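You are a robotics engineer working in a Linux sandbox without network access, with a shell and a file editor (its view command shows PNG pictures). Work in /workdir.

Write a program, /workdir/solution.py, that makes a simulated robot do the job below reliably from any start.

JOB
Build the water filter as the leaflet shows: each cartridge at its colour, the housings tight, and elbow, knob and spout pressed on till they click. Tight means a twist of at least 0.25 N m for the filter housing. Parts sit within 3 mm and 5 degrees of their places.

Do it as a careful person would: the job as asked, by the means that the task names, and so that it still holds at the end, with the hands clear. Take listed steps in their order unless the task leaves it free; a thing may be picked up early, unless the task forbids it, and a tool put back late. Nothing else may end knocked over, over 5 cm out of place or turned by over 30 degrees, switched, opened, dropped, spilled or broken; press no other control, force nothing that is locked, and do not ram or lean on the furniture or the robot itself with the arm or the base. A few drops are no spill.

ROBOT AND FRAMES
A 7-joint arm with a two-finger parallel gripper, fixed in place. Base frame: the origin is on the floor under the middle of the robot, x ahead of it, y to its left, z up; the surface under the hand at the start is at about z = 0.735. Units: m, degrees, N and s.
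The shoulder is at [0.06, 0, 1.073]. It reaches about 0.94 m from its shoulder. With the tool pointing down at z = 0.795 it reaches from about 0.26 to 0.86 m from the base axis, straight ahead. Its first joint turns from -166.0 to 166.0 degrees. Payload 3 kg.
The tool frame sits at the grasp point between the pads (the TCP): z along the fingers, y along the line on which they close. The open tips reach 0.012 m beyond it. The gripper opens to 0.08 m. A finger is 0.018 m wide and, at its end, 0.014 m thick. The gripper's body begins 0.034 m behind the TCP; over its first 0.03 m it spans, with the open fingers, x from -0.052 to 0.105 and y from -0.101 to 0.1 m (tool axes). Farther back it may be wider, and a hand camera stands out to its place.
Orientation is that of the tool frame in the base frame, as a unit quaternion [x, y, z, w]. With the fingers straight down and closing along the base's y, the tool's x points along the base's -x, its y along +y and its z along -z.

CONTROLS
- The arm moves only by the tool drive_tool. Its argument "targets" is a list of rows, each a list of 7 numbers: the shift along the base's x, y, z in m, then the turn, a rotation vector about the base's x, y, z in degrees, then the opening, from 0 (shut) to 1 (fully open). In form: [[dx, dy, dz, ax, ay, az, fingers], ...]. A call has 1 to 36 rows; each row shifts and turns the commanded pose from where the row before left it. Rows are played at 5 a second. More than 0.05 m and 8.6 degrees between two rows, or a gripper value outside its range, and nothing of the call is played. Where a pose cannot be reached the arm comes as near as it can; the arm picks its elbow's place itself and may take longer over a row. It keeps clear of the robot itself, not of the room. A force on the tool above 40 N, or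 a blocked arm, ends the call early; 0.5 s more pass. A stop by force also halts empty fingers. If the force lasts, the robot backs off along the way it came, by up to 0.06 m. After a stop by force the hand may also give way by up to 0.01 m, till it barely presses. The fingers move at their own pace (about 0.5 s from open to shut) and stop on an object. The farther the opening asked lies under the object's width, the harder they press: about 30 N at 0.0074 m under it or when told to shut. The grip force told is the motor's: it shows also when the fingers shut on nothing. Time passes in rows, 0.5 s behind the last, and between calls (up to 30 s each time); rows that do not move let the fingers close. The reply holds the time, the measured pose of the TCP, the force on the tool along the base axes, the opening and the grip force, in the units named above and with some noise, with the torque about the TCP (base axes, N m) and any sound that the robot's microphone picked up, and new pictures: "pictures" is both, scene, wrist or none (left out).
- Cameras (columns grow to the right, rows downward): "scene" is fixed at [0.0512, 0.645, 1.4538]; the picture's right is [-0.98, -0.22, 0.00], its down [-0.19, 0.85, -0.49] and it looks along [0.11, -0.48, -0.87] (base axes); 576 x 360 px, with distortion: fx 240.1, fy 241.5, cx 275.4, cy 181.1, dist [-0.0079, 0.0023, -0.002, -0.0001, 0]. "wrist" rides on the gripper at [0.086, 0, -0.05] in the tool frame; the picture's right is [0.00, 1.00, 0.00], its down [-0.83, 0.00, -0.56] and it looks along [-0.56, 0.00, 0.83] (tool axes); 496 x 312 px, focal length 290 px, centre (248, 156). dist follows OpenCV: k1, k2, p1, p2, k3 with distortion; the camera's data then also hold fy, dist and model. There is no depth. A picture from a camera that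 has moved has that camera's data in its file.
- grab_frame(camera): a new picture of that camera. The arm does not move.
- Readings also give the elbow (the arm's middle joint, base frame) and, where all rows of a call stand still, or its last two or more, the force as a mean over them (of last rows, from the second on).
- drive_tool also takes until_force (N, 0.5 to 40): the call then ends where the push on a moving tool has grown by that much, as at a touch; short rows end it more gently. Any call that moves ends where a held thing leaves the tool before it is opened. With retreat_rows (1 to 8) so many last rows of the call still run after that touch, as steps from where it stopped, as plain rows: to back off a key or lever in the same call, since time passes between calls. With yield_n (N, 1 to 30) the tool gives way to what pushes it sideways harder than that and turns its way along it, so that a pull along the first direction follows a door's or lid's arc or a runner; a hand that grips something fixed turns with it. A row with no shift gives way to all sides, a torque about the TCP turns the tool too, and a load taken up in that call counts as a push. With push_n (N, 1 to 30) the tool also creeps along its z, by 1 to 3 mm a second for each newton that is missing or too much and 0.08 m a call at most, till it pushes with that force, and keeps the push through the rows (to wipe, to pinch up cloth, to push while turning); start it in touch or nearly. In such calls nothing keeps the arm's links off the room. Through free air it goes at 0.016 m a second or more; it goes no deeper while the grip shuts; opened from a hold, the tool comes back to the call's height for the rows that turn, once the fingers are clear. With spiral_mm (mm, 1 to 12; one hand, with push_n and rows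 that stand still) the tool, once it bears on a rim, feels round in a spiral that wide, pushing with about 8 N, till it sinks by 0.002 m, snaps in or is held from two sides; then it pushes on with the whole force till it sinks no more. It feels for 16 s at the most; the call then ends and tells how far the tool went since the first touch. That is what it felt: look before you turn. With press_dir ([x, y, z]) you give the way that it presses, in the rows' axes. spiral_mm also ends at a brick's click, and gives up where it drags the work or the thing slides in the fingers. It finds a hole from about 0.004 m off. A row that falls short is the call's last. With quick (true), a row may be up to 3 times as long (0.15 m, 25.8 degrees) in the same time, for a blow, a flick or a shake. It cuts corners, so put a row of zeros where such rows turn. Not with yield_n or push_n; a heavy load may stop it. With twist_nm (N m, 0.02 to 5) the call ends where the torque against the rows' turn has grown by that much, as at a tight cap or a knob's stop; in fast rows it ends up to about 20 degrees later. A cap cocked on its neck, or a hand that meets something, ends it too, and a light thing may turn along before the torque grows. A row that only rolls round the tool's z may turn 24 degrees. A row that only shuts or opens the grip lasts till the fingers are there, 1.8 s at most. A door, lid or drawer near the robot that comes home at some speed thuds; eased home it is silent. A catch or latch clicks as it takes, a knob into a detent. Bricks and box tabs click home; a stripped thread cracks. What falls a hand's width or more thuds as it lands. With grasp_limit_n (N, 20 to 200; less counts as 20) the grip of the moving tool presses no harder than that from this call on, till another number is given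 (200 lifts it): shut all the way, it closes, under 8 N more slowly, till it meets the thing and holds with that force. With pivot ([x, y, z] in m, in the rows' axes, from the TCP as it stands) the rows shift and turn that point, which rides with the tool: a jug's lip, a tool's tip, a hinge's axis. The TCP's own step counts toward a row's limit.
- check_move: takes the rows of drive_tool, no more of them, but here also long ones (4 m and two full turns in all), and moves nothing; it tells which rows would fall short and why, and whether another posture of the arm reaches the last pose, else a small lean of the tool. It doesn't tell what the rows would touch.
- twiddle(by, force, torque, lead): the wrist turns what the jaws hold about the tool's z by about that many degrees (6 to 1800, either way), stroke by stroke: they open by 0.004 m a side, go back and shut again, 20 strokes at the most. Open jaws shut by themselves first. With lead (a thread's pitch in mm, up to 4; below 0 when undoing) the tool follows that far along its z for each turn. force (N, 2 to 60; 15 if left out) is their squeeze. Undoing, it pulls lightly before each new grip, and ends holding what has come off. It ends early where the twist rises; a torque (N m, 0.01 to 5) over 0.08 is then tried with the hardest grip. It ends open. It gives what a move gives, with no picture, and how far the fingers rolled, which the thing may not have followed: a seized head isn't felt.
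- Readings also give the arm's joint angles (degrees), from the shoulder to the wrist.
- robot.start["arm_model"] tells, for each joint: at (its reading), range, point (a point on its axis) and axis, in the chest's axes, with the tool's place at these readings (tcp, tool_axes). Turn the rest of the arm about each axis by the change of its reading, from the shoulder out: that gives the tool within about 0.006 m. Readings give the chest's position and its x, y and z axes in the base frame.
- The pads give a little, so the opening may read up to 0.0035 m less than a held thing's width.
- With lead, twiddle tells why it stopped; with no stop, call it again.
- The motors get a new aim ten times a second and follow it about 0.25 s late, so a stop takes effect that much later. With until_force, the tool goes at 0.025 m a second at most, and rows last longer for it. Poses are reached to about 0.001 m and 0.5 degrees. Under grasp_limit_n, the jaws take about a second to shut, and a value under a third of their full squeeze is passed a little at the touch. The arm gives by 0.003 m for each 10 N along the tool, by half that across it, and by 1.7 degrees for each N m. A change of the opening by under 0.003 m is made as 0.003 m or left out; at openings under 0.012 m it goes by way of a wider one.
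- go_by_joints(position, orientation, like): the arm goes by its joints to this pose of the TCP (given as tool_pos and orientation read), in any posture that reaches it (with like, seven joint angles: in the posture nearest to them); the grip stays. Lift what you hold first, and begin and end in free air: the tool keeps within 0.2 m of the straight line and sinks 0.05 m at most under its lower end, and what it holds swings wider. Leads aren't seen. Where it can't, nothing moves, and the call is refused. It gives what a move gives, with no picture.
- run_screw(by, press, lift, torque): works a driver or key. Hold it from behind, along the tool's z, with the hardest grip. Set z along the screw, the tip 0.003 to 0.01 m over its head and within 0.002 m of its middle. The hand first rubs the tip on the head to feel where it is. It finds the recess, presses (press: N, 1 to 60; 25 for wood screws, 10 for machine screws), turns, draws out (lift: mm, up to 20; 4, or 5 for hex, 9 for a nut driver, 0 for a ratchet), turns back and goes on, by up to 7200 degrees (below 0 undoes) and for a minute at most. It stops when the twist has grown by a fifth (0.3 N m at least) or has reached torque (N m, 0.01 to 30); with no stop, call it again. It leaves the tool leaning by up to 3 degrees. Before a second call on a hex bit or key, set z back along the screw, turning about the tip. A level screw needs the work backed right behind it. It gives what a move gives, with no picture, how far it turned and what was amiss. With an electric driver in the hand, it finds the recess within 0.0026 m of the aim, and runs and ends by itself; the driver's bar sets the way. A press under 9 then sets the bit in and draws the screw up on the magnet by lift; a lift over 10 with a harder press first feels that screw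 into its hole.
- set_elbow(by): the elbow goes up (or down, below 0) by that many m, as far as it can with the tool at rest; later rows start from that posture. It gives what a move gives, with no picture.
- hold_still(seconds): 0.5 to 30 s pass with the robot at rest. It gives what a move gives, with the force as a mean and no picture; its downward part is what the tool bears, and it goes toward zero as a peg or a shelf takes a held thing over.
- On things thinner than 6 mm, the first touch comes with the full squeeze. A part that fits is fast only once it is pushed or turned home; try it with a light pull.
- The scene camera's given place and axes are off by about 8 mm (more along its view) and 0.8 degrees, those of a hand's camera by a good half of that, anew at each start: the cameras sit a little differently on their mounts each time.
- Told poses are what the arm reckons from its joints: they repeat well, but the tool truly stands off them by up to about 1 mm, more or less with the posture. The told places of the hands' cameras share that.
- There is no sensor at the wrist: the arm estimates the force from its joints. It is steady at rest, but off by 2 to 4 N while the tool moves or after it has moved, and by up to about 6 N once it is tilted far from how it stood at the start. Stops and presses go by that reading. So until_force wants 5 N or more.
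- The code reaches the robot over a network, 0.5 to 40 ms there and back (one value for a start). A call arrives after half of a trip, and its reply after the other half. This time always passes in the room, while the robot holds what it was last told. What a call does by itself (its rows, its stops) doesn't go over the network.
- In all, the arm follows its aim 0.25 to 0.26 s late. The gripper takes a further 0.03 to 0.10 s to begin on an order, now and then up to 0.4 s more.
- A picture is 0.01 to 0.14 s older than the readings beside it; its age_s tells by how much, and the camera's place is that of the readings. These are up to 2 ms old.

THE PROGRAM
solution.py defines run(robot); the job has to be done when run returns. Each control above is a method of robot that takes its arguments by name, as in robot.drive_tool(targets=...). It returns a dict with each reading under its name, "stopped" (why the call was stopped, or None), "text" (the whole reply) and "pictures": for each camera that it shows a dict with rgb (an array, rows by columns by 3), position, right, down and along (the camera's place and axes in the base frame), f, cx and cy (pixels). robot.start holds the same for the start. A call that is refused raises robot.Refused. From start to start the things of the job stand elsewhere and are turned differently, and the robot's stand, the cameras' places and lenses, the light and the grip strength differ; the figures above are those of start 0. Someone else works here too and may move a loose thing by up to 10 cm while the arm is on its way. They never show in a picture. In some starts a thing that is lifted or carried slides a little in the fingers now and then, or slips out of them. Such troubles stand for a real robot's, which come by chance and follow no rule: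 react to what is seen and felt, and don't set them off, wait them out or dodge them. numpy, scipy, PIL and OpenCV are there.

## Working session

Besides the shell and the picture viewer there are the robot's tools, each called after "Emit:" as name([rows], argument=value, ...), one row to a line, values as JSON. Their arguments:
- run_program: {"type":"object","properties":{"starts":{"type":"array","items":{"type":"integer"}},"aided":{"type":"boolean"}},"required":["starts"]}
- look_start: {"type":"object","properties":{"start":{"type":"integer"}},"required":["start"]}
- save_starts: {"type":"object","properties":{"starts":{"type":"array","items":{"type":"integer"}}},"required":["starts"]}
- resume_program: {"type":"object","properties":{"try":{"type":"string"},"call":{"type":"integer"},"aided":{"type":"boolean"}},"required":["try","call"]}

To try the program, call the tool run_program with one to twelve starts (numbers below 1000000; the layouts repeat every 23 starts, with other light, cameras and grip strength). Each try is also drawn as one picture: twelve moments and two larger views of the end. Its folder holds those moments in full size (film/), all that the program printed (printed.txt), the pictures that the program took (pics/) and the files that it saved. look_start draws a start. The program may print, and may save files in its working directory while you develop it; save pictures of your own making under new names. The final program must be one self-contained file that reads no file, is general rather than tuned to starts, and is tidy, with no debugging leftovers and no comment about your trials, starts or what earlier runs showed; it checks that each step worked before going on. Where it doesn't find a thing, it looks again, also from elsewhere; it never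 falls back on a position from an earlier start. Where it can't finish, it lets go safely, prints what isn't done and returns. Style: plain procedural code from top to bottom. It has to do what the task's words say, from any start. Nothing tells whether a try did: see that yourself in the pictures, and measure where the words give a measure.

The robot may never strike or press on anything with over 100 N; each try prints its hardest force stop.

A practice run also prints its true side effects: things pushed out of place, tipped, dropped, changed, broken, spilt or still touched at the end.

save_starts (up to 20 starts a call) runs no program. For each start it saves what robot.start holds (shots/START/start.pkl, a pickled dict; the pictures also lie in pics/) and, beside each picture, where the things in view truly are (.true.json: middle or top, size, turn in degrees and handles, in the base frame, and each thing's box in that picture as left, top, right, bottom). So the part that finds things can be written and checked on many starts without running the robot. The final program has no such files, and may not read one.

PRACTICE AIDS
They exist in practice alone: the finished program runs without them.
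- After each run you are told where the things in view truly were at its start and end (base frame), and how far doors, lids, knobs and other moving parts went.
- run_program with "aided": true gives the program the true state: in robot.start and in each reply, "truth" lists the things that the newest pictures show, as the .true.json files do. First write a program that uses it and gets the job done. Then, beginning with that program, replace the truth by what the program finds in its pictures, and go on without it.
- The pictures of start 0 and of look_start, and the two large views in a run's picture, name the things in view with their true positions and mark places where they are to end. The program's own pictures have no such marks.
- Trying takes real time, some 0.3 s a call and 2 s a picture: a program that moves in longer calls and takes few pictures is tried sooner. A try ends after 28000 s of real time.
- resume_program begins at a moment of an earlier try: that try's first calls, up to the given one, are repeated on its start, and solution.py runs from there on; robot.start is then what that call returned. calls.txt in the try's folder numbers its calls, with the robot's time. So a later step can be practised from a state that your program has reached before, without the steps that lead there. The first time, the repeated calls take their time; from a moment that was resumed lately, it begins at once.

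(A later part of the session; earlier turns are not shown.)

View /workdir/v/a.png

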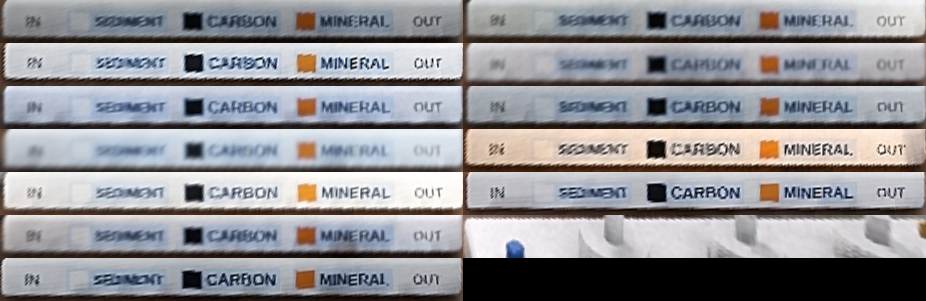

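```bash
cd /workdir && cat build.sh && ls src && cat src/00* 2>/dev/null; cat src/10_frames.py src/20_parts.py
```

```text
#!/bin/bash
cd /workdir
case $1 in
 final) cat src/[0-9]*.py > solution.py;;
 dev) cat src/[0-9]*.py src/dev.py > solution.py;;
 *) cat "$@" src/dev.py > solution.py;;
esac
python3 -m py_compile solution.py
10_frames.py
20_parts.py
30_arm.py
40_motion.py
50_pictures.py
60_finding.py
dev.py
exp_survey.py
"""Builds the water filter: seals, cartridges, housings, elbow, knob and spout, in that order.

Lengths are in millimetres and angles in degrees. A pose is a 4 x 4 matrix in the robot's base
frame; a part's own frame sits in the middle of its foot, with z along its axis.
"""
import cv2
import numpy as np
from scipy.ndimage import map_coordinates
from scipy.optimize import least_squares
from scipy.spatial.transform import Rotation

# ---------------------------------------------------------------------------- poses

UP = np.array([0.0, 0.0, 1.0])
DOWN = np.diag([-1.0, 1.0, -1.0, 1.0])


def unit(v):
    return v / (np.linalg.norm(v, axis=-1, keepdims=True) + 1e-12)


def wrap(angle):
    return (angle + 180) % 360 - 180


def shift(x=0.0, y=0.0, z=0.0):
    offset = np.stack(np.broadcast_arrays(x, y, z), -1)
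    pose = np.tile(np.eye(4), offset.shape[:-1] + (1, 1))
    pose[..., :3, 3] = offset
    return pose


def turn(x=0.0, y=0.0, z=0.0):
    vector = np.stack(np.broadcast_arrays(x, y, z), -1).astype(float)
    pose = np.tile(np.eye(4), vector.shape[:-1] + (1, 1))
    matrices = Rotation.from_rotvec(vector.reshape(-1, 3), degrees=True).as_matrix()
    pose[..., :3, :3] = matrices.reshape(vector.shape[:-1] + (3, 3))
    return pose


def inverse(pose):
    return np.linalg.inv(pose)


def carry(pose, points):
    """Points given in the frame of a pose (or of many poses), in the frame outside it."""
    points = np.asarray(points, float)
    if points.ndim == 1:
        return pose[..., :3, :3] @ points + pose[..., :3, 3]
    return points @ np.swapaxes(pose[..., :3, :3], -1, -2) + pose[..., None, :3, 3]


def heading(vector):
    return np.degrees(np.arctan2(vector[..., 1], vector[..., 0]))


def angle_between(a, b):
    return np.degrees(np.arccos(np.clip(np.sum(unit(a) * unit(b), -1), -1, 1)))


def step_between(a, b):
    """Shift and rotation vector, along the base's axes, that lead from one pose to another."""
    rotation = Rotation.from_matrix(b[:3, :3] @ a[:3, :3].T)
    return b[:3, 3] - a[:3, 3], rotation.as_rotvec(degrees=True)


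def grid(*axes):
    return [values.ravel() for values in np.meshgrid(*axes, indexing='ij')]


# ---------------------------------------------------------------------------- the things

TABLE = 735.0
BOARD = 747.0
SLAB = 34.0
BOSS_TOP = 52.0
BOSSES = (-90.0, 0.0, 90.0)


def tube(start, end, radius, colour, bore=0.0, edges='sides foot top'):
    """A cylinder; edges names those of its outlines that show well in a picture."""
    start, end = np.array(start, float), np.array(end, float)
    swing = unit(np.cross(UP, end - start)) * angle_between(UP, end - start)
    return {'pose': shift(*(start + end) / 2) @ turn(*swing), 'half': (radius, np.linalg.norm(end - start) / 2),
            'bore': bore, 'colour': colour, 'edges': edges}


def post(x, y, low, high, radius, colour, **details):
    return tube((x, y, low), (x, y, high), radius, colour, **details)


def block(middle, half, colour, rounding=0.0):
    return {'pose': shift(*middle), 'half': half, 'rounding': rounding, 'colour': colour, 'edges': 'outline'}


def spout_shape():
    arc = [(0, -35 + 35 * np.cos(a), 130 + 35 * np.sin(a)) for a in np.radians(np.arange(0, 180, 20))]
    line = [(0, 0, 38)] + arc + [(0, -70, 130), (0, -70, 111)]
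    return [post(0, 0, 0, 30, 12.5, 'chrome', edges='sides foot')] + [
        tube(a, b, 5, 'chrome', edges='sides') for a, b in zip(line, line[1:])]


SHAPES = {
    'board': [block((0, 0, -6), (360, 165, 6), 'walnut')],
    'leaflet': [dict(block((0, 0, 0), (225, 6, 156), 'print'), pose=shift(0, 255, 120) @ turn(x=-30))],
    'base': [block((0, 0, 17), (185, 50, 17), 'white', rounding=5),
             post(-157, 0, SLAB, 47, 6, 'blue', edges='sides top'),
             post(157, -27, SLAB, 44, 3.7, 'brass', edges='sides top'),
             post(157, 24, SLAB, 52, 5, 'chrome', edges=''),
             *[post(x, 0, SLAB, BOSS_TOP, 21, 'white', edges='') for x in BOSSES],
             *[post(x, 0, BOSS_TOP, 72, 5.7, 'white', edges='') for x in BOSSES]],
    'rest': [block((0, 0, 6), (125, 16, 6), 'white')],
    'stand': [block((0, 0, 6), (45, 45, 6), 'pine'), post(0, 0, 12, 31, 4, 'pine', edges='')],
    'seal': [post(0, 0, 0, 6, 28.3, 'black', bore=22.5, edges='foot top bore')],
    'sediment': [post(0, 0, 0, 97.5, 17.3, 'white', bore=7.5, edges='sides foot top bore')],
    'carbon': [post(0, 0, 0, 97.5, 17.3, 'black', bore=7.5)],
    'mineral': [post(0, 0, 0, 97.5, 17.3, 'orange', bore=7.5, edges='sides foot top bore')],
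    'housing': [post(0, 0, 0, 19.3, 28.8, 'blue', bore=23),
                post(0, 0, 19.3, 112, 26.8, 'clear', edges='sides'),
                post(0, 0, 112, 121, 22, 'clear', edges='')],
    'elbow': [post(0, 0, 0, 31, 13, 'grey'),
              tube((-20.2, 0, 23.6), (-12, 0, 23.6), 6.5, 'grey', edges='sides'),
              tube((-23.9, 0, 23.6), (-20.2, 0, 23.6), 7, 'blue')],
    'knob': [post(0, 0, 0, 14, 13, 'blue', edges='sides foot'), post(0, 0, 14, 17, 13.5, 'blue', edges='top')],
    'spout': spout_shape(),
}
CARTRIDGES = ('sediment', 'carbon', 'mineral')
LENGTHS = {'seal': 6, 'housing': 121, 'elbow': 31, 'knob': 19, 'spout': 170, **dict.fromkeys(CARTRIDGES, 97.5)}
CORE_HEIGHTS = {'base': 30, 'rest': 6, 'stand': 10, 'housing': 28, 'knob': 10, 'elbow': 13, 'spout': 9}


def new_thing(kind, pose):
    return {'kind': kind, 'pose': pose, 'score': 0.0}


def solids_of(things):
    return [dict(piece, pose=thing['pose'] @ piece['pose']) for thing in things for piece in SHAPES[thing['kind']]]
```

```bash
cd /workdir && cat src/30_arm.py src/40_motion.py
```

```text
# ---------------------------------------------------------------------------- the arm

SHOULDER = np.array([60.0, 0.0, 1073.0])
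UPPER_ARM, FOREARM, WRIST_OFFSET, TOOL_LENGTH = 326.6, 392.8, 88.0, 207.0
CAMERA_PITCH = 55.75
CAMERA_MOUNT = shift(86, 0, -50) @ turn(y=CAMERA_PITCH - 90) @ turn(z=90)


def posture(tools):
    """Wrist, elbow, spare reach and the three wrist angles of the arm with its elbow up."""
    along = tools[..., :3, 2]
    flange = tools[..., :3, 3] - TOOL_LENGTH * along
    wrist = flange
    for _ in range(5):
        line = wrist - SHOULDER
        length = np.linalg.norm(line, axis=-1, keepdims=True)
        line = line / length
        above = unit(UP - line[..., 2:] * line)
        dip = np.arccos(np.clip((length ** 2 + FOREARM ** 2 - UPPER_ARM ** 2) / (2 * length * FOREARM), -1, 1))
        elbow = wrist - FOREARM * (np.cos(dip) * line - np.sin(dip) * above)
        dip = np.maximum(dip, 0.1) + np.radians(12.1)
        forward = np.cos(dip) * line - np.sin(dip) * above
        side = unit(forward - np.sum(forward * along, -1, keepdims=True) * along)
        wrist = flange - WRIST_OFFSET * side
    under = -np.sin(dip) * line - np.cos(dip) * above
    roll = np.degrees(np.arctan2(np.sum(tools[..., :3, 1] * side, -1), -np.sum(tools[..., :3, 0] * side, -1)))
    return {'wrist': wrist, 'elbow': elbow,
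            'spare': UPPER_ARM + FOREARM - np.linalg.norm(wrist - SHOULDER, axis=-1),
            'swing': angle_between(along - np.sum(along * forward, -1, keepdims=True) * forward, under),
            'bend': angle_between(forward, along),
            'roll': wrap(roll + 45) - 45}


def strain(tools):
    """Zero for an easy posture, rising to one at the limits of the arm and above one beyond them."""
    arm = posture(tools)
    limits = [(45 - arm['spare']) / 40, (arm['spare'] - 370) / 60, (arm['swing'] - 60) / 45,
              (45 - arm['bend']) / 27, (arm['bend'] - 125) / 25, (np.abs(arm['roll'] + 45) - 100) / 50]
    return np.maximum(np.max(limits, 0), 0)


def polar(tool):
    """A tool pose as bearing, radius, height, yaw and the two parts of its tilt."""
    offset = tool[:3, 3] - SHOULDER
    bearing = heading(offset)
    local = turn(z=-bearing) @ tool @ DOWN
    tilt = unit(np.cross(UP, local[:3, 2])) * angle_between(UP, local[:3, 2])
    yaw = heading((turn(*-tilt) @ local)[:3, 0])
    roll = posture(tool)['roll']
    return np.array([bearing, np.hypot(*offset[:2]), tool[2, 3], wrap(yaw + roll) - roll, tilt[0], tilt[1]])


def from_polar(values):
    bearing, radius, height, yaw, tilt_x, tilt_y = np.asarray(values).T
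    return shift(SHOULDER[0]) @ turn(z=bearing) @ shift(radius, 0, height) @ turn(tilt_x, tilt_y) @ turn(z=yaw) @ DOWN


def box_points(xs, ys, zs):
    """Points on the faces of a box, given the values to sample along each axis."""
    points = np.stack(grid(xs, ys, zs), 1)
    return points[((points == points.min(0)) | (points == points.max(0))).any(1)]


def finger_points(opening):
    outline = [(0, 12), (7, 12), (14, 12), (0, 3), (15, 3), (0, -8), (17, -8), (21, -20), (27, -33)]
    return np.array([(x, side * (opening / 2 + y), z) for x in (-9, 0, 9) for side in (-1, 1) for y, z in outline])


def body_points():
    across = np.linspace(-100, 100, 17)
    palm = [(x, y, z) for x, z in ((0, -34), (11, -34), (-11, -34), (22, -35), (-22, -35), (32, -46), (-32, -46))
            for y in across]
    shell = box_points((-32, 0, 32), across[::2], (-64, -85, -105))
    plug = box_points((-52, -42), (-30, -15, 0, 15, 30), (-45, -62, -80, -100))
    camera = [(x, y, z) for x, z in ((45, -56), (58, -60), (72, -62), (86, -57), (99, -50), (104, -58), (110, -66),
                                     (100, -80), (88, -95)) for y in (-22, -11, 0, 11, 22)]
    angle, depth = grid(np.radians(np.arange(0, 360, 30)), (-125, -150, -180, -215, -250))
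    flange = np.stack([58 * np.cos(angle), 58 * np.sin(angle), depth], 1)
    return np.vstack([palm, shell, plug, camera, flange])


BODY_POINTS = body_points()


def gaps(points, solids):
    """Distance from each point to the nearest solid, negative inside one."""
    flat = points.reshape(-1, 3).astype(np.float32)
    nearest = np.full(len(flat), 1000.0, np.float32)
    for solid in solids:
        pose, half = solid['pose'], solid['half']
        local = np.abs((flat - pose[:3, 3].astype(np.float32)) @ pose[:3, :3].astype(np.float32))
        if len(half) == 2:
            out = [np.hypot(local[:, 0], local[:, 1]) - half[0], local[:, 2] - half[1]]
        else:
            out = [local[:, k] - half[k] for k in range(3)]
        distance = np.sqrt(sum(np.maximum(v, 0) ** 2 for v in out)) + np.minimum(np.maximum.reduce(out), 0)
        np.minimum(nearest, distance, out=nearest, casting='unsafe')
    return nearest.reshape(points.shape[:-1])


def clearance(tools, solids, points):
    """For each tool pose, the least gap that the given points of the hand and the arm leave to the solids."""
    arm = posture(tools)
    links = arm['wrist'][:, None] + np.linspace(0, 1, 6)[:, None] * (arm['elbow'] - arm['wrist'])[:, None]
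    middle = tools[:, :3, 3].mean(0)
    spread = np.linalg.norm(tools[:, :3, 3] - middle, axis=1).max() + 320
    near = [solid for solid in solids if gaps(middle, [solid]) < spread]
    return np.minimum(gaps(carry(tools, points), near).min(1), gaps(links, solids).min(1) - 75)


# ---------------------------------------------------------------------------- moving


def tool_pose(job):
    pose = shift(*(1000 * np.array(job['reply']['tool_pos'])))
    pose[:3, :3] = Rotation.from_quat(job['reply']['orientation']).as_matrix()
    return pose


def drive(job, steps, **options):
    """Plays steps of (shift, turn) with the present opening; tells why the arm stopped early, if it did."""
    rows = [[*map(float, np.divide(move, 1000)), *map(float, rotation), job['opening'] / 80] for move, rotation in steps]
    for first in range(0, len(rows), 36):
        job['reply'] = job['robot'].drive_tool(targets=rows[first:first + 36], **options)
        job['sounds'] += str(job['reply'].get('heard') or '')
        if job['reply']['stopped']:
            break
    return job['reply']['stopped']


def pause(job, rows=2):
    return drive(job, [(np.zeros(3), np.zeros(3))] * rows)


def set_opening(job, opening):
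    """Moves the fingers and tells how far apart they have come to rest."""
    job['opening'] = float(np.clip(opening, 0, 80))
    pause(job, 1)
    return 1000 * job['reply']['gripper_width']


def move_straight(job, goal, pace=30.0, **options):
    move, rotation = step_between(tool_pose(job), goal)
    count = int(max(np.ceil(np.linalg.norm(move) / pace), np.ceil(np.linalg.norm(rotation) / 7), 1))
    return drive(job, [(move / count, rotation / count)] * count, **options)


def settle(job, goal):
    """Takes out what is left between the tool and a pose that it has nearly reached."""
    for _ in range(3):
        move, rotation = step_between(tool_pose(job), goal)
        if np.linalg.norm(move) < 0.3 and np.linalg.norm(rotation) < 0.25:
            break
        if move_straight(job, goal):
            break
    move, rotation = step_between(tool_pose(job), goal)
    return np.linalg.norm(move) < 1.5 and np.linalg.norm(rotation) < 1.5


def route(start, goal, height):
    """Tool poses that rise to a height, swing over and come down, drawn in where the arm is too short."""
    corners = np.array([polar(start), polar(start), polar(goal), polar(goal)])
    corners[1:3, 2] = np.maximum(corners[1:3, 2], height)
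    lengths = np.abs(np.diff(corners, axis=0) / [np.degrees(1 / corners[:, 1].max()), 1, 1, 0.3, 0.25, 0.25]).max(1)
    marks = np.r_[0, np.cumsum(lengths + 1e-6)]
    samples = np.linspace(0, marks[-1], int(marks[-1] / 5) + 2)
    values = np.stack([np.interp(samples, marks, column) for column in corners.T], 1)
    for _ in range(4):
        values[1:-1, 1] -= np.maximum(4 - posture(from_polar(values[1:-1]))['spare'], 0) if len(values) > 2 else 0
    return from_polar(values)


def steps_along(path, pace):
    """Cuts a path into rows that start and end gently."""
    moves = np.linalg.norm(np.diff(path[:, :3, 3], axis=0), axis=1)
    turns = Rotation.from_matrix(path[1:, :3, :3] @ path[:-1, :3, :3].transpose(0, 2, 1)).magnitude()
    marks = np.r_[0, np.cumsum(np.maximum(moves / pace, np.degrees(turns) / 6) + 1e-9)]
    sizes = np.r_[0.5, np.ones(int(marks[-1])), 0.5]
    picks = np.searchsorted(marks, np.cumsum(sizes)[:-1] / sizes.sum() * marks[-1])
    poses = path[np.r_[0, picks, len(path) - 1]]
    return [step_between(a, b) for a, b in zip(poses, poses[1:])]


def travel(job, goal):
    """Takes the tool and what it holds to a pose in free air, over everything in between."""
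    solids = obstacles(job)
    points = np.vstack([BODY_POINTS, finger_points(job['opening']), held_points(job)])
    for _ in range(3):
        start = tool_pose(job)
        wanted = min(22, clearance(np.array([start, goal]), solids, points).min() - 2)
        options = []
        for height in (0, *range(820, 1200, 30)):
            path = route(start, goal, height)
            options.append((clearance(path[::2], solids, points).min(), path))
            if options[-1][0] >= wanted:
                break
        room, path = max(options, key=lambda option: option[0])
        if room < min(wanted, 3):
            return False
        stopped = drive(job, steps_along(path, 28 if job['held'] else 38))
        if lost_hold(job):
            return False
        if not stopped and np.linalg.norm(tool_pose(job)[:3, 3] - goal[:3, 3]) < 10:
            return settle(job, goal)
    return False
```

```bash
cd /workdir && cat src/50_pictures.py
```

```text
# ---------------------------------------------------------------------------- pictures


FINGER_EDGES = np.array([[(9, side * 49.1, z), (0, 0, 1)] for side in (-1, 1) for z in range(-4, 8)] +
                        [[(9, side * y, 9), (0, 1, 0)] for side in (-1, 1) for y in np.arange(41, 47, 0.5)],
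                        float).transpose(1, 0, 2)


def read_picture(reply):
    """The wrist picture of a reply, the tool's pose, and a mask of the pixels that the fingers leave free."""
    picture = reply['pictures']['wrist']
    axes = np.eye(4)
    axes[:3, :3] = Rotation.from_matrix(np.array([picture[axis] for axis in ('right', 'down', 'along')]).T).as_matrix()
    tool = axes @ inverse(CAMERA_MOUNT)
    tool[:3, 3] = 1000 * np.array(reply['tool_pos'])
    rgb = np.asarray(picture['rgb'], np.float32) / 255
    view = {'rgb': rgb, 'tool': tool, 'focal': picture['f'], 'centre': np.array([picture['cx'], picture['cy']]) - 0.5,
            'free': np.ones(rgb.shape[:2], np.float32)}
    for side in (-1, 1):
        corners = box_points((-12, 12), side * (500 * reply['gripper_width'] + np.array([-5, 24])), (-20, 14))
        paint(view['free'], project(view, CAMERA_MOUNT, corners), 0)
    return view


def paint(image, pixels, value):
    cv2.fillConvexPoly(image, cv2.convexHull(np.round(np.clip(pixels, -2e4, 2e4)).astype(np.int32)), value)


def camera_of(job, view):
    return view['tool'] @ job['mount']


def project(view, camera, points):
    local = (points - camera[:3, 3]) @ camera[:3, :3]
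    return local[..., :2] / np.maximum(local[..., 2:], 1.0) * view['focal'] + view['centre']


def sample(image, pixels):
    """Values of an image between its pixels; zero outside it."""
    flat = pixels.reshape(-1, 2)
    rows = np.resize(flat, (len(flat) // 1000 + 1, 1000, 2)).astype(np.float32)
    values = cv2.remap(image, rows, None, cv2.INTER_LINEAR).reshape((-1,) + image.shape[2:])
    return values[:len(flat)].reshape(pixels.shape[:-1] + image.shape[2:])


def slab_span(origin, directions, half):
    directions = np.where(np.abs(directions) < 1e-9, 1e-9, directions)
    a, b = (-half - origin) / directions, (half - origin) / directions
    return np.minimum(a, b), np.maximum(a, b)


def round_span(origin, directions, radius):
    a, b = np.sum(directions ** 2, 1) + 1e-12, directions @ origin
    square = b * b - a * (origin @ origin - radius ** 2)
    root = np.sqrt(np.maximum(square, 0))
    return np.where(square > 0, (-b - root) / a, np.inf), np.where(square > 0, (-b + root) / a, -np.inf)


def hidden(eye, points, solids, swell):
    """Which points lie behind one of the solids, each taken larger by swell."""
    behind = np.zeros(len(points), bool)
    for solid in solids:
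        origin = (eye - solid['pose'][:3, 3]) @ solid['pose'][:3, :3]
        directions = (points - eye) @ solid['pose'][:3, :3]
        half = np.array(solid['half']) + swell - solid.get('rounding', 0) / 3
        if len(half) == 3:
            enter, leave = slab_span(origin, directions, half)
            enter, leave = enter.max(1), leave.min(1)
        else:
            enter, leave = slab_span(origin[2], directions[:, 2], half[1])
            first, last = round_span(origin[:2], directions[:, :2], half[0])
            enter, leave = np.maximum(enter, first), np.minimum(leave, last)
            if solid['bore']:
                first, last = round_span(origin[:2], directions[:, :2], solid['bore'] - swell)
                enter = np.where((first <= enter) & (last > enter), last, enter)
        behind |= (enter < leave) & (enter < 1) & (leave > 0)
    return behind


def outline(solid, eye):
    """Points on the edges that a solid shows to an eye, and the way in which each edge runs."""
    eye = carry(inverse(solid['pose']), eye)
    points, runs = [np.zeros((0, 3))], [np.zeros((0, 3))]
    if len(solid['half']) == 3:
        rounding, axes = solid['rounding'], np.eye(3)
        half = np.array(solid['half']) - rounding
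        for k, a, b in zip(*grid(range(3), (-1, 1), (-1, 1))):
            faces = np.array([a * axes[k - 1], b * axes[k - 2]])
            corner = faces.sum(0) * half
            if half[k] > 8 and np.prod(faces @ (eye - corner) - rounding) < 0:
                out = unit(np.cross(axes[k], eye - corner))
                along = np.linspace(-0.92, 0.92, int(half[k] / 5) + 2)[:, None] * half[k] * axes[k]
                points.append(corner + rounding * out * np.sign(out @ faces.sum(0)) + along)
                runs.append(np.tile(axes[k], (len(along), 1)))
    else:
        radius, half = solid['half']
        if 'sides' in solid['edges'] and np.hypot(*eye[:2]) > 1.5 * radius:
            heights = np.linspace(-0.8, 0.8, int(half / 2) + 2) * half
            for sign in (-1, 1):
                angle = np.arctan2(eye[1], eye[0]) + sign * np.arccos(radius / np.hypot(*eye[:2]))
                points.append([radius * np.cos(angle), radius * np.sin(angle), 0] + heights[:, None] * UP)
                runs.append(np.tile(UP, (len(heights), 1)))
        for name, height in (('foot', -half), ('top', half)):
            for rim in (radius, solid['bore'])[:1 + ('bore' in solid['edges'])] * (name in solid['edges']):
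                angle = np.linspace(0, 2 * np.pi, int(rim) + 14, endpoint=False)
                points.append(np.c_[rim * np.cos(angle), rim * np.sin(angle), np.full(len(angle), height)])
                runs.append(np.c_[-np.sin(angle), np.cos(angle), 0 * angle])
    return carry(solid['pose'], np.vstack(points)), np.vstack(runs) @ solid['pose'][:3, :3].T


def visible_outline(thing, others, view, camera):
    own = solids_of([thing])
    points, runs = map(np.vstack, zip(*[outline(solid, camera[:3, 3]) for solid in own]))
    pixels = project(view, camera, points)
    inside = (np.abs(pixels - view['centre']) < view['centre'] - 4).all(1) & (sample(view['free'], pixels) > 0.99)
    points, runs = points[inside], runs[inside]
    if len(points):
        covers = [solid for solid in others if gaps(points[0] + np.linspace(0, 1, 8)[:, None] * (camera[:3, 3] - points[0]),
                                                    [solid]).min() < np.ptp(points, axis=0).sum() + 40]
        clear = ~hidden(camera[:3, 3], points, own, -0.3) & ~hidden(camera[:3, 3], points, covers, 1.0)
        points, runs = points[clear], runs[clear]
    return points, runs


def find_edges(view, camera, points, runs, window):
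    """Offset in pixels from each model edge to the picture's edge near it, its weight, and its gradient in space."""
    pixels = project(view, camera, points)
    normals = unit(project(view, camera, points + 0.1 * runs) - pixels)[:, ::-1] * [1, -1]
    offsets = np.arange(-window - 1, window + 1.01, 0.25)
    profile = sample(view['rgb'], pixels[:, None] + offsets[:, None] * normals[:, None])
    slope = np.linalg.norm(profile[:, 6:] - profile[:, :-6], axis=2)
    offsets = offsets[3:-3]
    peaks = (slope[:, 1:-1] >= slope[:, :-2]) & (slope[:, 1:-1] >= slope[:, 2:])
    best = np.argmax(peaks * slope[:, 1:-1] * np.exp(-0.5 * (offsets[1:-1] / window) ** 2), 1) + 1
    rows = np.arange(len(points))
    strength = slope[rows, best] * peaks[rows, best - 1]
    crest = np.maximum(slope - 0.7 * slope[rows, best, None], 0) * (np.abs(offsets - offsets[best, None]) < 1.1) + 1e-9
    local = (points - camera[:3, 3]) @ camera[:3, :3]
    gradient = np.c_[normals, -np.sum(normals * local[:, :2], 1) / local[:, 2]] * view['focal'] / local[:, 2:]
    return crest @ offsets / crest.sum(1), np.clip((strength - 0.025) / 0.08, 0, 1), gradient @ camera[:3, :3].T


def leverage(frame, points, gradient):
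    """How far edges move in the picture for a shift along, and a turn about, each axis of a frame."""
    turning = np.radians(np.cross(points - frame[:3, 3], gradient))
    return np.c_[gradient @ frame[:3, :3], turning @ frame[:3, :3]]


def nudge(values):
    return shift(*values[:3]) @ turn(*values[3:])


def fit(job, views, things, leeway, windows=(5, 3, 2, 1.5, 1.5), frames=None, fingers=None):
    """Moves things till their outlines lie on the pictures' edges.

    leeway tells how far each is expected to shift along and turn about the axes of its frame.
    Given a picture of the open fingers, it also moves the camera on its mount.
    Returns for each thing the share of its visible outline that has found an edge.
    """
    frames = frames or [shift(*solids_of([thing])[0]['pose'][:3, 3]) for thing in things]
    starts, mount = [thing['pose'] for thing in things], job['mount']
    mount_leeway = [1e-4] * 6 if fingers is None else [5, 5, 5, 0.6, 0.6, 0.6]
    stiffness = 1 / np.r_[np.tile(leeway, len(things)), mount_leeway] ** 2
    values = np.zeros(len(stiffness))
    for window in windows:
        blocks, owners = [], []
        for index, thing in enumerate(things):
            others = solids_of([other for other in job['things'] if other is not thing and other['kind'] != 'board'])
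            for view in views:
                camera = camera_of(job, view)
                points, runs = visible_outline(thing, others, view, camera)
                if len(points) > 5:
                    offset, weight, gradient = find_edges(view, camera, points, runs, window)
                    rows = np.zeros((len(points), len(values)))
                    rows[:, 6 * index:6 * index + 6] = leverage(frames[index] @ shift(*values[6 * index:][:3]), points, gradient)
                    rows[:, -6:] = -leverage(camera, points, gradient)
                    blocks.append(np.c_[rows, offset, weight])
                    owners += [index] * len(points)
        if not blocks:
            return [0.0] * len(things)
        if fingers is not None and window <= 5:
            offset, weight, gradient = find_edges(fingers, job['mount'], *FINGER_EDGES, window)
            blocks.append(np.c_[np.zeros((len(offset), len(values) - 6)), -leverage(job['mount'], FINGER_EDGES[0], gradient),
                                offset, 4 * weight])
            owners += [-1] * len(offset)
        table = np.vstack(blocks)
        rows, offset, weight = table[:, :-2], table[:, -2], table[:, -1]
        step = np.zeros(len(values))
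        for _ in range(8):
            trust = weight / (1 + ((offset - rows @ step) / (window / 3)) ** 2)
            step = np.linalg.solve(rows.T * trust @ rows + np.diag(stiffness), rows.T @ (trust * offset) - stiffness * values)
        values += step
        job['mount'] = mount @ nudge(values[-6:])
        for index, thing in enumerate(things):
            thing['pose'] = frames[index] @ nudge(values[6 * index:][:6]) @ inverse(frames[index]) @ starts[index]
    job['dbg'] = (rows, trust, offset - rows @ step, owners, stiffness)
    found = (np.abs(offset - rows @ step) < 0.9) & (weight > 0.2)
    return [found[np.array(owners) == index].sum() / max(owners.count(index), 20) for index in range(len(things))]
```

```bash
cd /workdir && cat src/60_finding.py
```

```text
# ---------------------------------------------------------------------------- finding things


def ramp(values, zero, one):
    return np.clip((values - zero) / (one - zero), 0, 1).astype(np.float32)


def measure_light(job, views):
    """Takes the colour of white and the warmth of the wood from the pictures."""
    pixels = np.vstack([view['rgb'][::3, ::3][view['free'][::3, ::3] > 0] for view in views])
    darkest = pixels.min(1)
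    white = np.median(pixels[darkest >= np.percentile(darkest, 95)], 0)
    job['balance'] = (white.mean() / white).astype(np.float32)
    pixels = pixels * job['balance'] + 0.03
    warmth = np.log(pixels[:, 0] / pixels[:, 2])
    job['warmth'] = np.median(warmth[warmth > 0.3])


def colour_maps(job, view):
    """For each colour, how well each pixel of a picture matches it."""
    if 'colours' not in view:
        red, green, blue = cv2.split(cv2.GaussianBlur(view['rgb'], (0, 0), 0.7) * job['balance'] + np.float32(0.03))
        warmth, light = np.log(red / blue) / job['warmth'], (red + green + blue) / 3
        yellow = (green - blue) / np.maximum(red - blue, 0.02)
        neutral = ramp(warmth, 0.5, 0.25) * ramp(warmth, -0.9, -0.55)
        wood = ramp(warmth, 0.15, 0.35)
        busy = np.hypot(*[cv2.Sobel(np.log(light), cv2.CV_32F, k, 1 - k) / 8 for k in (0, 1)])
        view['colours'] = {
            'white': neutral * ramp(light, 0.35, 0.55), 'grey': neutral * ramp(light, 0.18, 0.3),
            'black': ramp(warmth, 0.7, 0.4) * ramp(warmth, -1.2, -0.8) * ramp(light, 0.38, 0.26),
            'clear': ramp(warmth, 0.5, 0.25), 'blue': ramp(warmth, -0.45, -0.9),
            'orange': ramp(warmth, 1.3, 1.6) * ramp(red - blue, 0.2, 0.35),
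            'pine': wood * ramp(yellow, 0.45, 0.53), 'walnut': wood * ramp(yellow, 0.53, 0.45),
            'chrome': ramp(cv2.GaussianBlur(busy, (0, 0), 1.2), 0.025, 0.09)}
    return view['colours']


def unexplained(job, view, known):
    """Mask of the pixels that neither the fingers nor the known things account for."""
    camera, mask = camera_of(job, view), view['free'].copy()
    for solid in solids_of([thing for thing in known if thing['kind'] != 'board']):
        half = np.array(solid['half']) + 3
        if len(half) == 3:
            corners = box_points(*[(-h, h) for h in half])
        else:
            angle, height = grid(np.radians(np.arange(0, 360, 30)), (-half[1], half[1]))
            corners = np.c_[half[0] * np.cos(angle), half[0] * np.sin(angle), height]
        corners = carry(solid['pose'], corners)
        if np.min((corners - camera[:3, 3]) @ camera[:3, 2]) > 5:
            shadow = np.zeros_like(mask)
            paint(shadow, project(view, camera, corners), 1)
            match = colour_maps(job, view).get(solid['colour'], 1)
            mask *= 1 - shadow * (match if solid['colour'] in ('white', 'black', 'blue', 'orange', 'pine') else 1)
    return mask


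def belief(job, views, masks, colour, points):
    """How far the pictures agree that there is this colour at the points."""
    total, seen = 0.1, 0.5
    for view, mask in zip(views, masks):
        pair = sample(cv2.merge([colour_maps(job, view)[colour] * mask, mask]), project(view, camera_of(job, view), points))
        total, seen = total + pair[..., 0], seen + pair[..., 1]
    return total / seen


def skin(piece, swell):
    """Points on the walls of a piece that is taken larger or smaller by swell."""
    if len(piece['half']) == 3:
        x, y, z = piece['half']
        points = box_points(np.linspace(-1, 1, 9) * (x + swell), np.linspace(-1, 1, 7) * (y + swell), (-1, 0, 1))
        return carry(piece['pose'], points[points[:, 2] == 0] + UP * z / 2)
    radius, half = piece['half']
    if piece['bore'] > 0.7 * radius and half < 5:
        rings = [(radius + swell, 0), (piece['bore'] - swell, 0)] if swell > 0 else [((radius + piece['bore']) / 2, 0)]
    else:
        ends = max(half + min(swell, 0), 0)
        rings = [(max(radius + swell, 0), z) for z in np.linspace(-ends, ends, int(half / 12) + 2)]
        rings += [(radius / 2, side * (half + swell)) for side in (-1, 1) if swell > 0]
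    angle = np.linspace(0, 2 * np.pi, 4 + 2 * int(radius / 6), endpoint=False)
    return carry(piece['pose'], np.vstack([np.c_[r * np.cos(angle), r * np.sin(angle), z + 0 * angle] for r, z in rings]))


def probes(kind, margin):
    """For each colour of a thing: points that should show it, and points around it that should not."""
    shape, found = SHAPES[kind], []
    for colour in dict.fromkeys(piece['colour'] for piece in shape):
        pieces = [piece for piece in shape if piece['colour'] == colour]
        if colour != 'brass' and (colour != 'chrome' or kind == 'spout'):
            inner = np.vstack([skin(piece, -0.7 * margin) for piece in pieces])
            outer = np.vstack([skin(piece, margin) for piece in pieces])
            outer = outer[gaps(outer, shape if colour == 'clear' else pieces) > 0.8 * margin]
            found.append((colour, inner, outer, 1.0 if len(inner) > 25 or len(shape) == 1 else 0.4))
    return found


def likeness(job, views, masks, kind, poses, margin, quick=False):
    """How much each pose looks like a thing of this kind, from zero to one."""
    scores, weights = [], []
    for colour, inner, outer, weight in probes(kind, margin):
        if quick:
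            inner, outer = inner[::len(inner) // 5 + 1], outer[::len(outer) // 5 + 1]
        scores.append(belief(job, views, masks, colour, carry(poses, inner)).mean(1) -
                      0.7 * belief(job, views, masks, colour, carry(poses, outer)).mean(1))
        weights.append(weight)
    return np.average(scores, 0, weights)


def ground_height(job, places):
    """Height of what a thing at each of the places would rest on."""
    height = np.full(len(places), TABLE)
    for thing in job['things']:
        if thing['kind'] in ('board', 'rest', 'base', 'stand'):
            slab = solids_of([thing])[0]
            local = (places[:, :2] - slab['pose'][:2, 3]) @ slab['pose'][:2, :2]
            over = (np.abs(local) < slab['half'][:2]).all(1)
            height[over] = np.maximum(height[over], slab['pose'][2, 3] + slab['half'][2])
    return height


def resting_ways(kind):
    """The ways in which a thing can rest, likeliest first, each as poses on level ground around the origin."""
    yaws = turn(z=np.arange(0, 360, 10))
    if kind not in LENGTHS:
        return [turn(z=np.arange(0, 360, 4))]
    if kind == 'seal':
        return [shift(z=[0])]
    if kind == 'spout':
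        return [yaws @ shift(z=9) @ turn(y=90) @ turn(z=spin) @ shift(0, 0, -85) for spin in (0, 180)]
    radius, length = SHAPES[kind][0]['half'][0], LENGTHS[kind]
    lying = yaws @ shift(z=radius) @ turn(y=90) @ shift(z=-length / 2)
    if kind == 'elbow':
        return [yaws, *[lying @ turn(z=spin) for spin in (-100, 100, 0)], yaws @ shift(z=length) @ turn(x=180)]
    return [yaws[:1], lying[:18] if kind in CARTRIDGES else lying]


def upright(thing):
    return abs(thing['pose'][2, 2]) > np.cos(np.radians(2))


def refit(job, views, thing, windows=(4, 3, 2, 1.5)):
    """Fits a thing's pose to the pictures and tells how well its outline matches."""
    level = upright(thing) and thing['kind'] != 'spout'
    height = 0.3 if thing['kind'] in LENGTHS else 0.01
    return fit(job, views, [thing], [4, 4, height, 0.01, 0.01, 5] if level else [4, 4, 4, 4, 4, 6], windows)[0]


def polish(job, views, masks, kind, pose, margin, spread, pivot):
    """Tries ever smaller changes of a pose and keeps those that look better."""
    random = np.random.default_rng(0)
    for scale in (1, 0.7, 0.5, 0.3):
        changes = np.vstack([np.zeros(6), scale * random.normal(size=(150, 6)) * spread])
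        frame = shift(*carry(pose, pivot))
        poses = frame @ shift(*changes[:, :3].T) @ turn(*changes[:, 3:].T) @ inverse(frame) @ pose
        pose = poses[np.argmax(likeness(job, views, masks, kind, poses, margin))]
    return pose


def search(job, views, kind, centre, radius):
    """The likeliest thing of a kind within a radius that isn't known yet, with a score up to one."""
    masks = [unexplained(job, view, job['things']) for view in views]
    margin = {'board': 14, 'base': 10}.get(kind, 5)
    span = np.arange(-radius, radius, 0.8 * margin)
    places = np.stack(grid(centre[0] + span, centre[1] + span, [0]), 1)
    places = places[(np.hypot(*(places - centre)[:, :2].T) < radius) & (np.hypot(*(places - SHOULDER)[:, :2].T) < 1020)]
    places[:, 2] = BOARD if kind in ('board', 'base') else ground_height(job, places)
    if kind == 'stand':
        places = places[places[:, 2] > TABLE]
    if kind != 'board':
        core = skin(SHAPES[kind][0], -5) if kind == 'seal' else [(0, 0, CORE_HEIGHTS.get(kind, 16))]
        hint = belief(job, views, masks, SHAPES[kind][kind == 'housing']['colour'], places[:, None] + core).mean(1)
        places = places[np.argsort(-hint)[:np.clip(np.sum(hint > 0.5), 50, 1500)]]
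    found = []
    for ways in resting_ways(kind):
        poses = (shift(*places.T)[:, None] @ ways).reshape(-1, 4, 4)
        poses = poses[np.argsort(-likeness(job, views, masks, kind, poses, margin, quick=True))[:800]]
        pose = poses[np.argmax(likeness(job, views, masks, kind, poses, margin))]
        spread = [2, 2, 2, 3, 3, 4] if abs(pose[2, 2]) < 0.7 else [margin / 2, margin / 2, 0, 0, 0, 3]
        thing = new_thing(kind, polish(job, views, masks, kind, pose, margin, spread, SHAPES[kind][0]['pose'][:3, 3]))
        edges = refit(job, views, thing, (margin, 0.7 * margin, 3, 2, 1.5))
        thing['score'] = edges * likeness(job, views, masks, kind, thing['pose'][None], margin)[0]
        found.append(thing)
    return max(found, key=lambda thing: thing['score'] + 0.03 * (thing is found[0]))


def search_spout(job, views, stand):
    """The spout as it sits on its stand."""
    masks = [unexplained(job, view, [thing for thing in job['things'] if thing is not stand]) for view in views]
    yaw, lean = grid(np.arange(0, 360, 4), (0, 3, 6))
    poses = stand['pose'] @ shift(z=12.5) @ turn(z=yaw) @ turn(x=lean)
    pose = poses[np.argmax(likeness(job, views, masks, 'spout', poses, 6))]
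    thing = new_thing('spout', polish(job, views, masks, 'spout', pose, 6, [0.3, 0.3, 0, 1.2, 1.2, 3], (0, 0, 10)))
    edges = fit(job, views, [thing], [0.3, 0.3, 0.2, 2, 2, 3], (3, 2, 1.5))[0]
    thing['score'] = edges * likeness(job, views, masks, 'spout', thing['pose'][None], 6)[0]
    return thing
```

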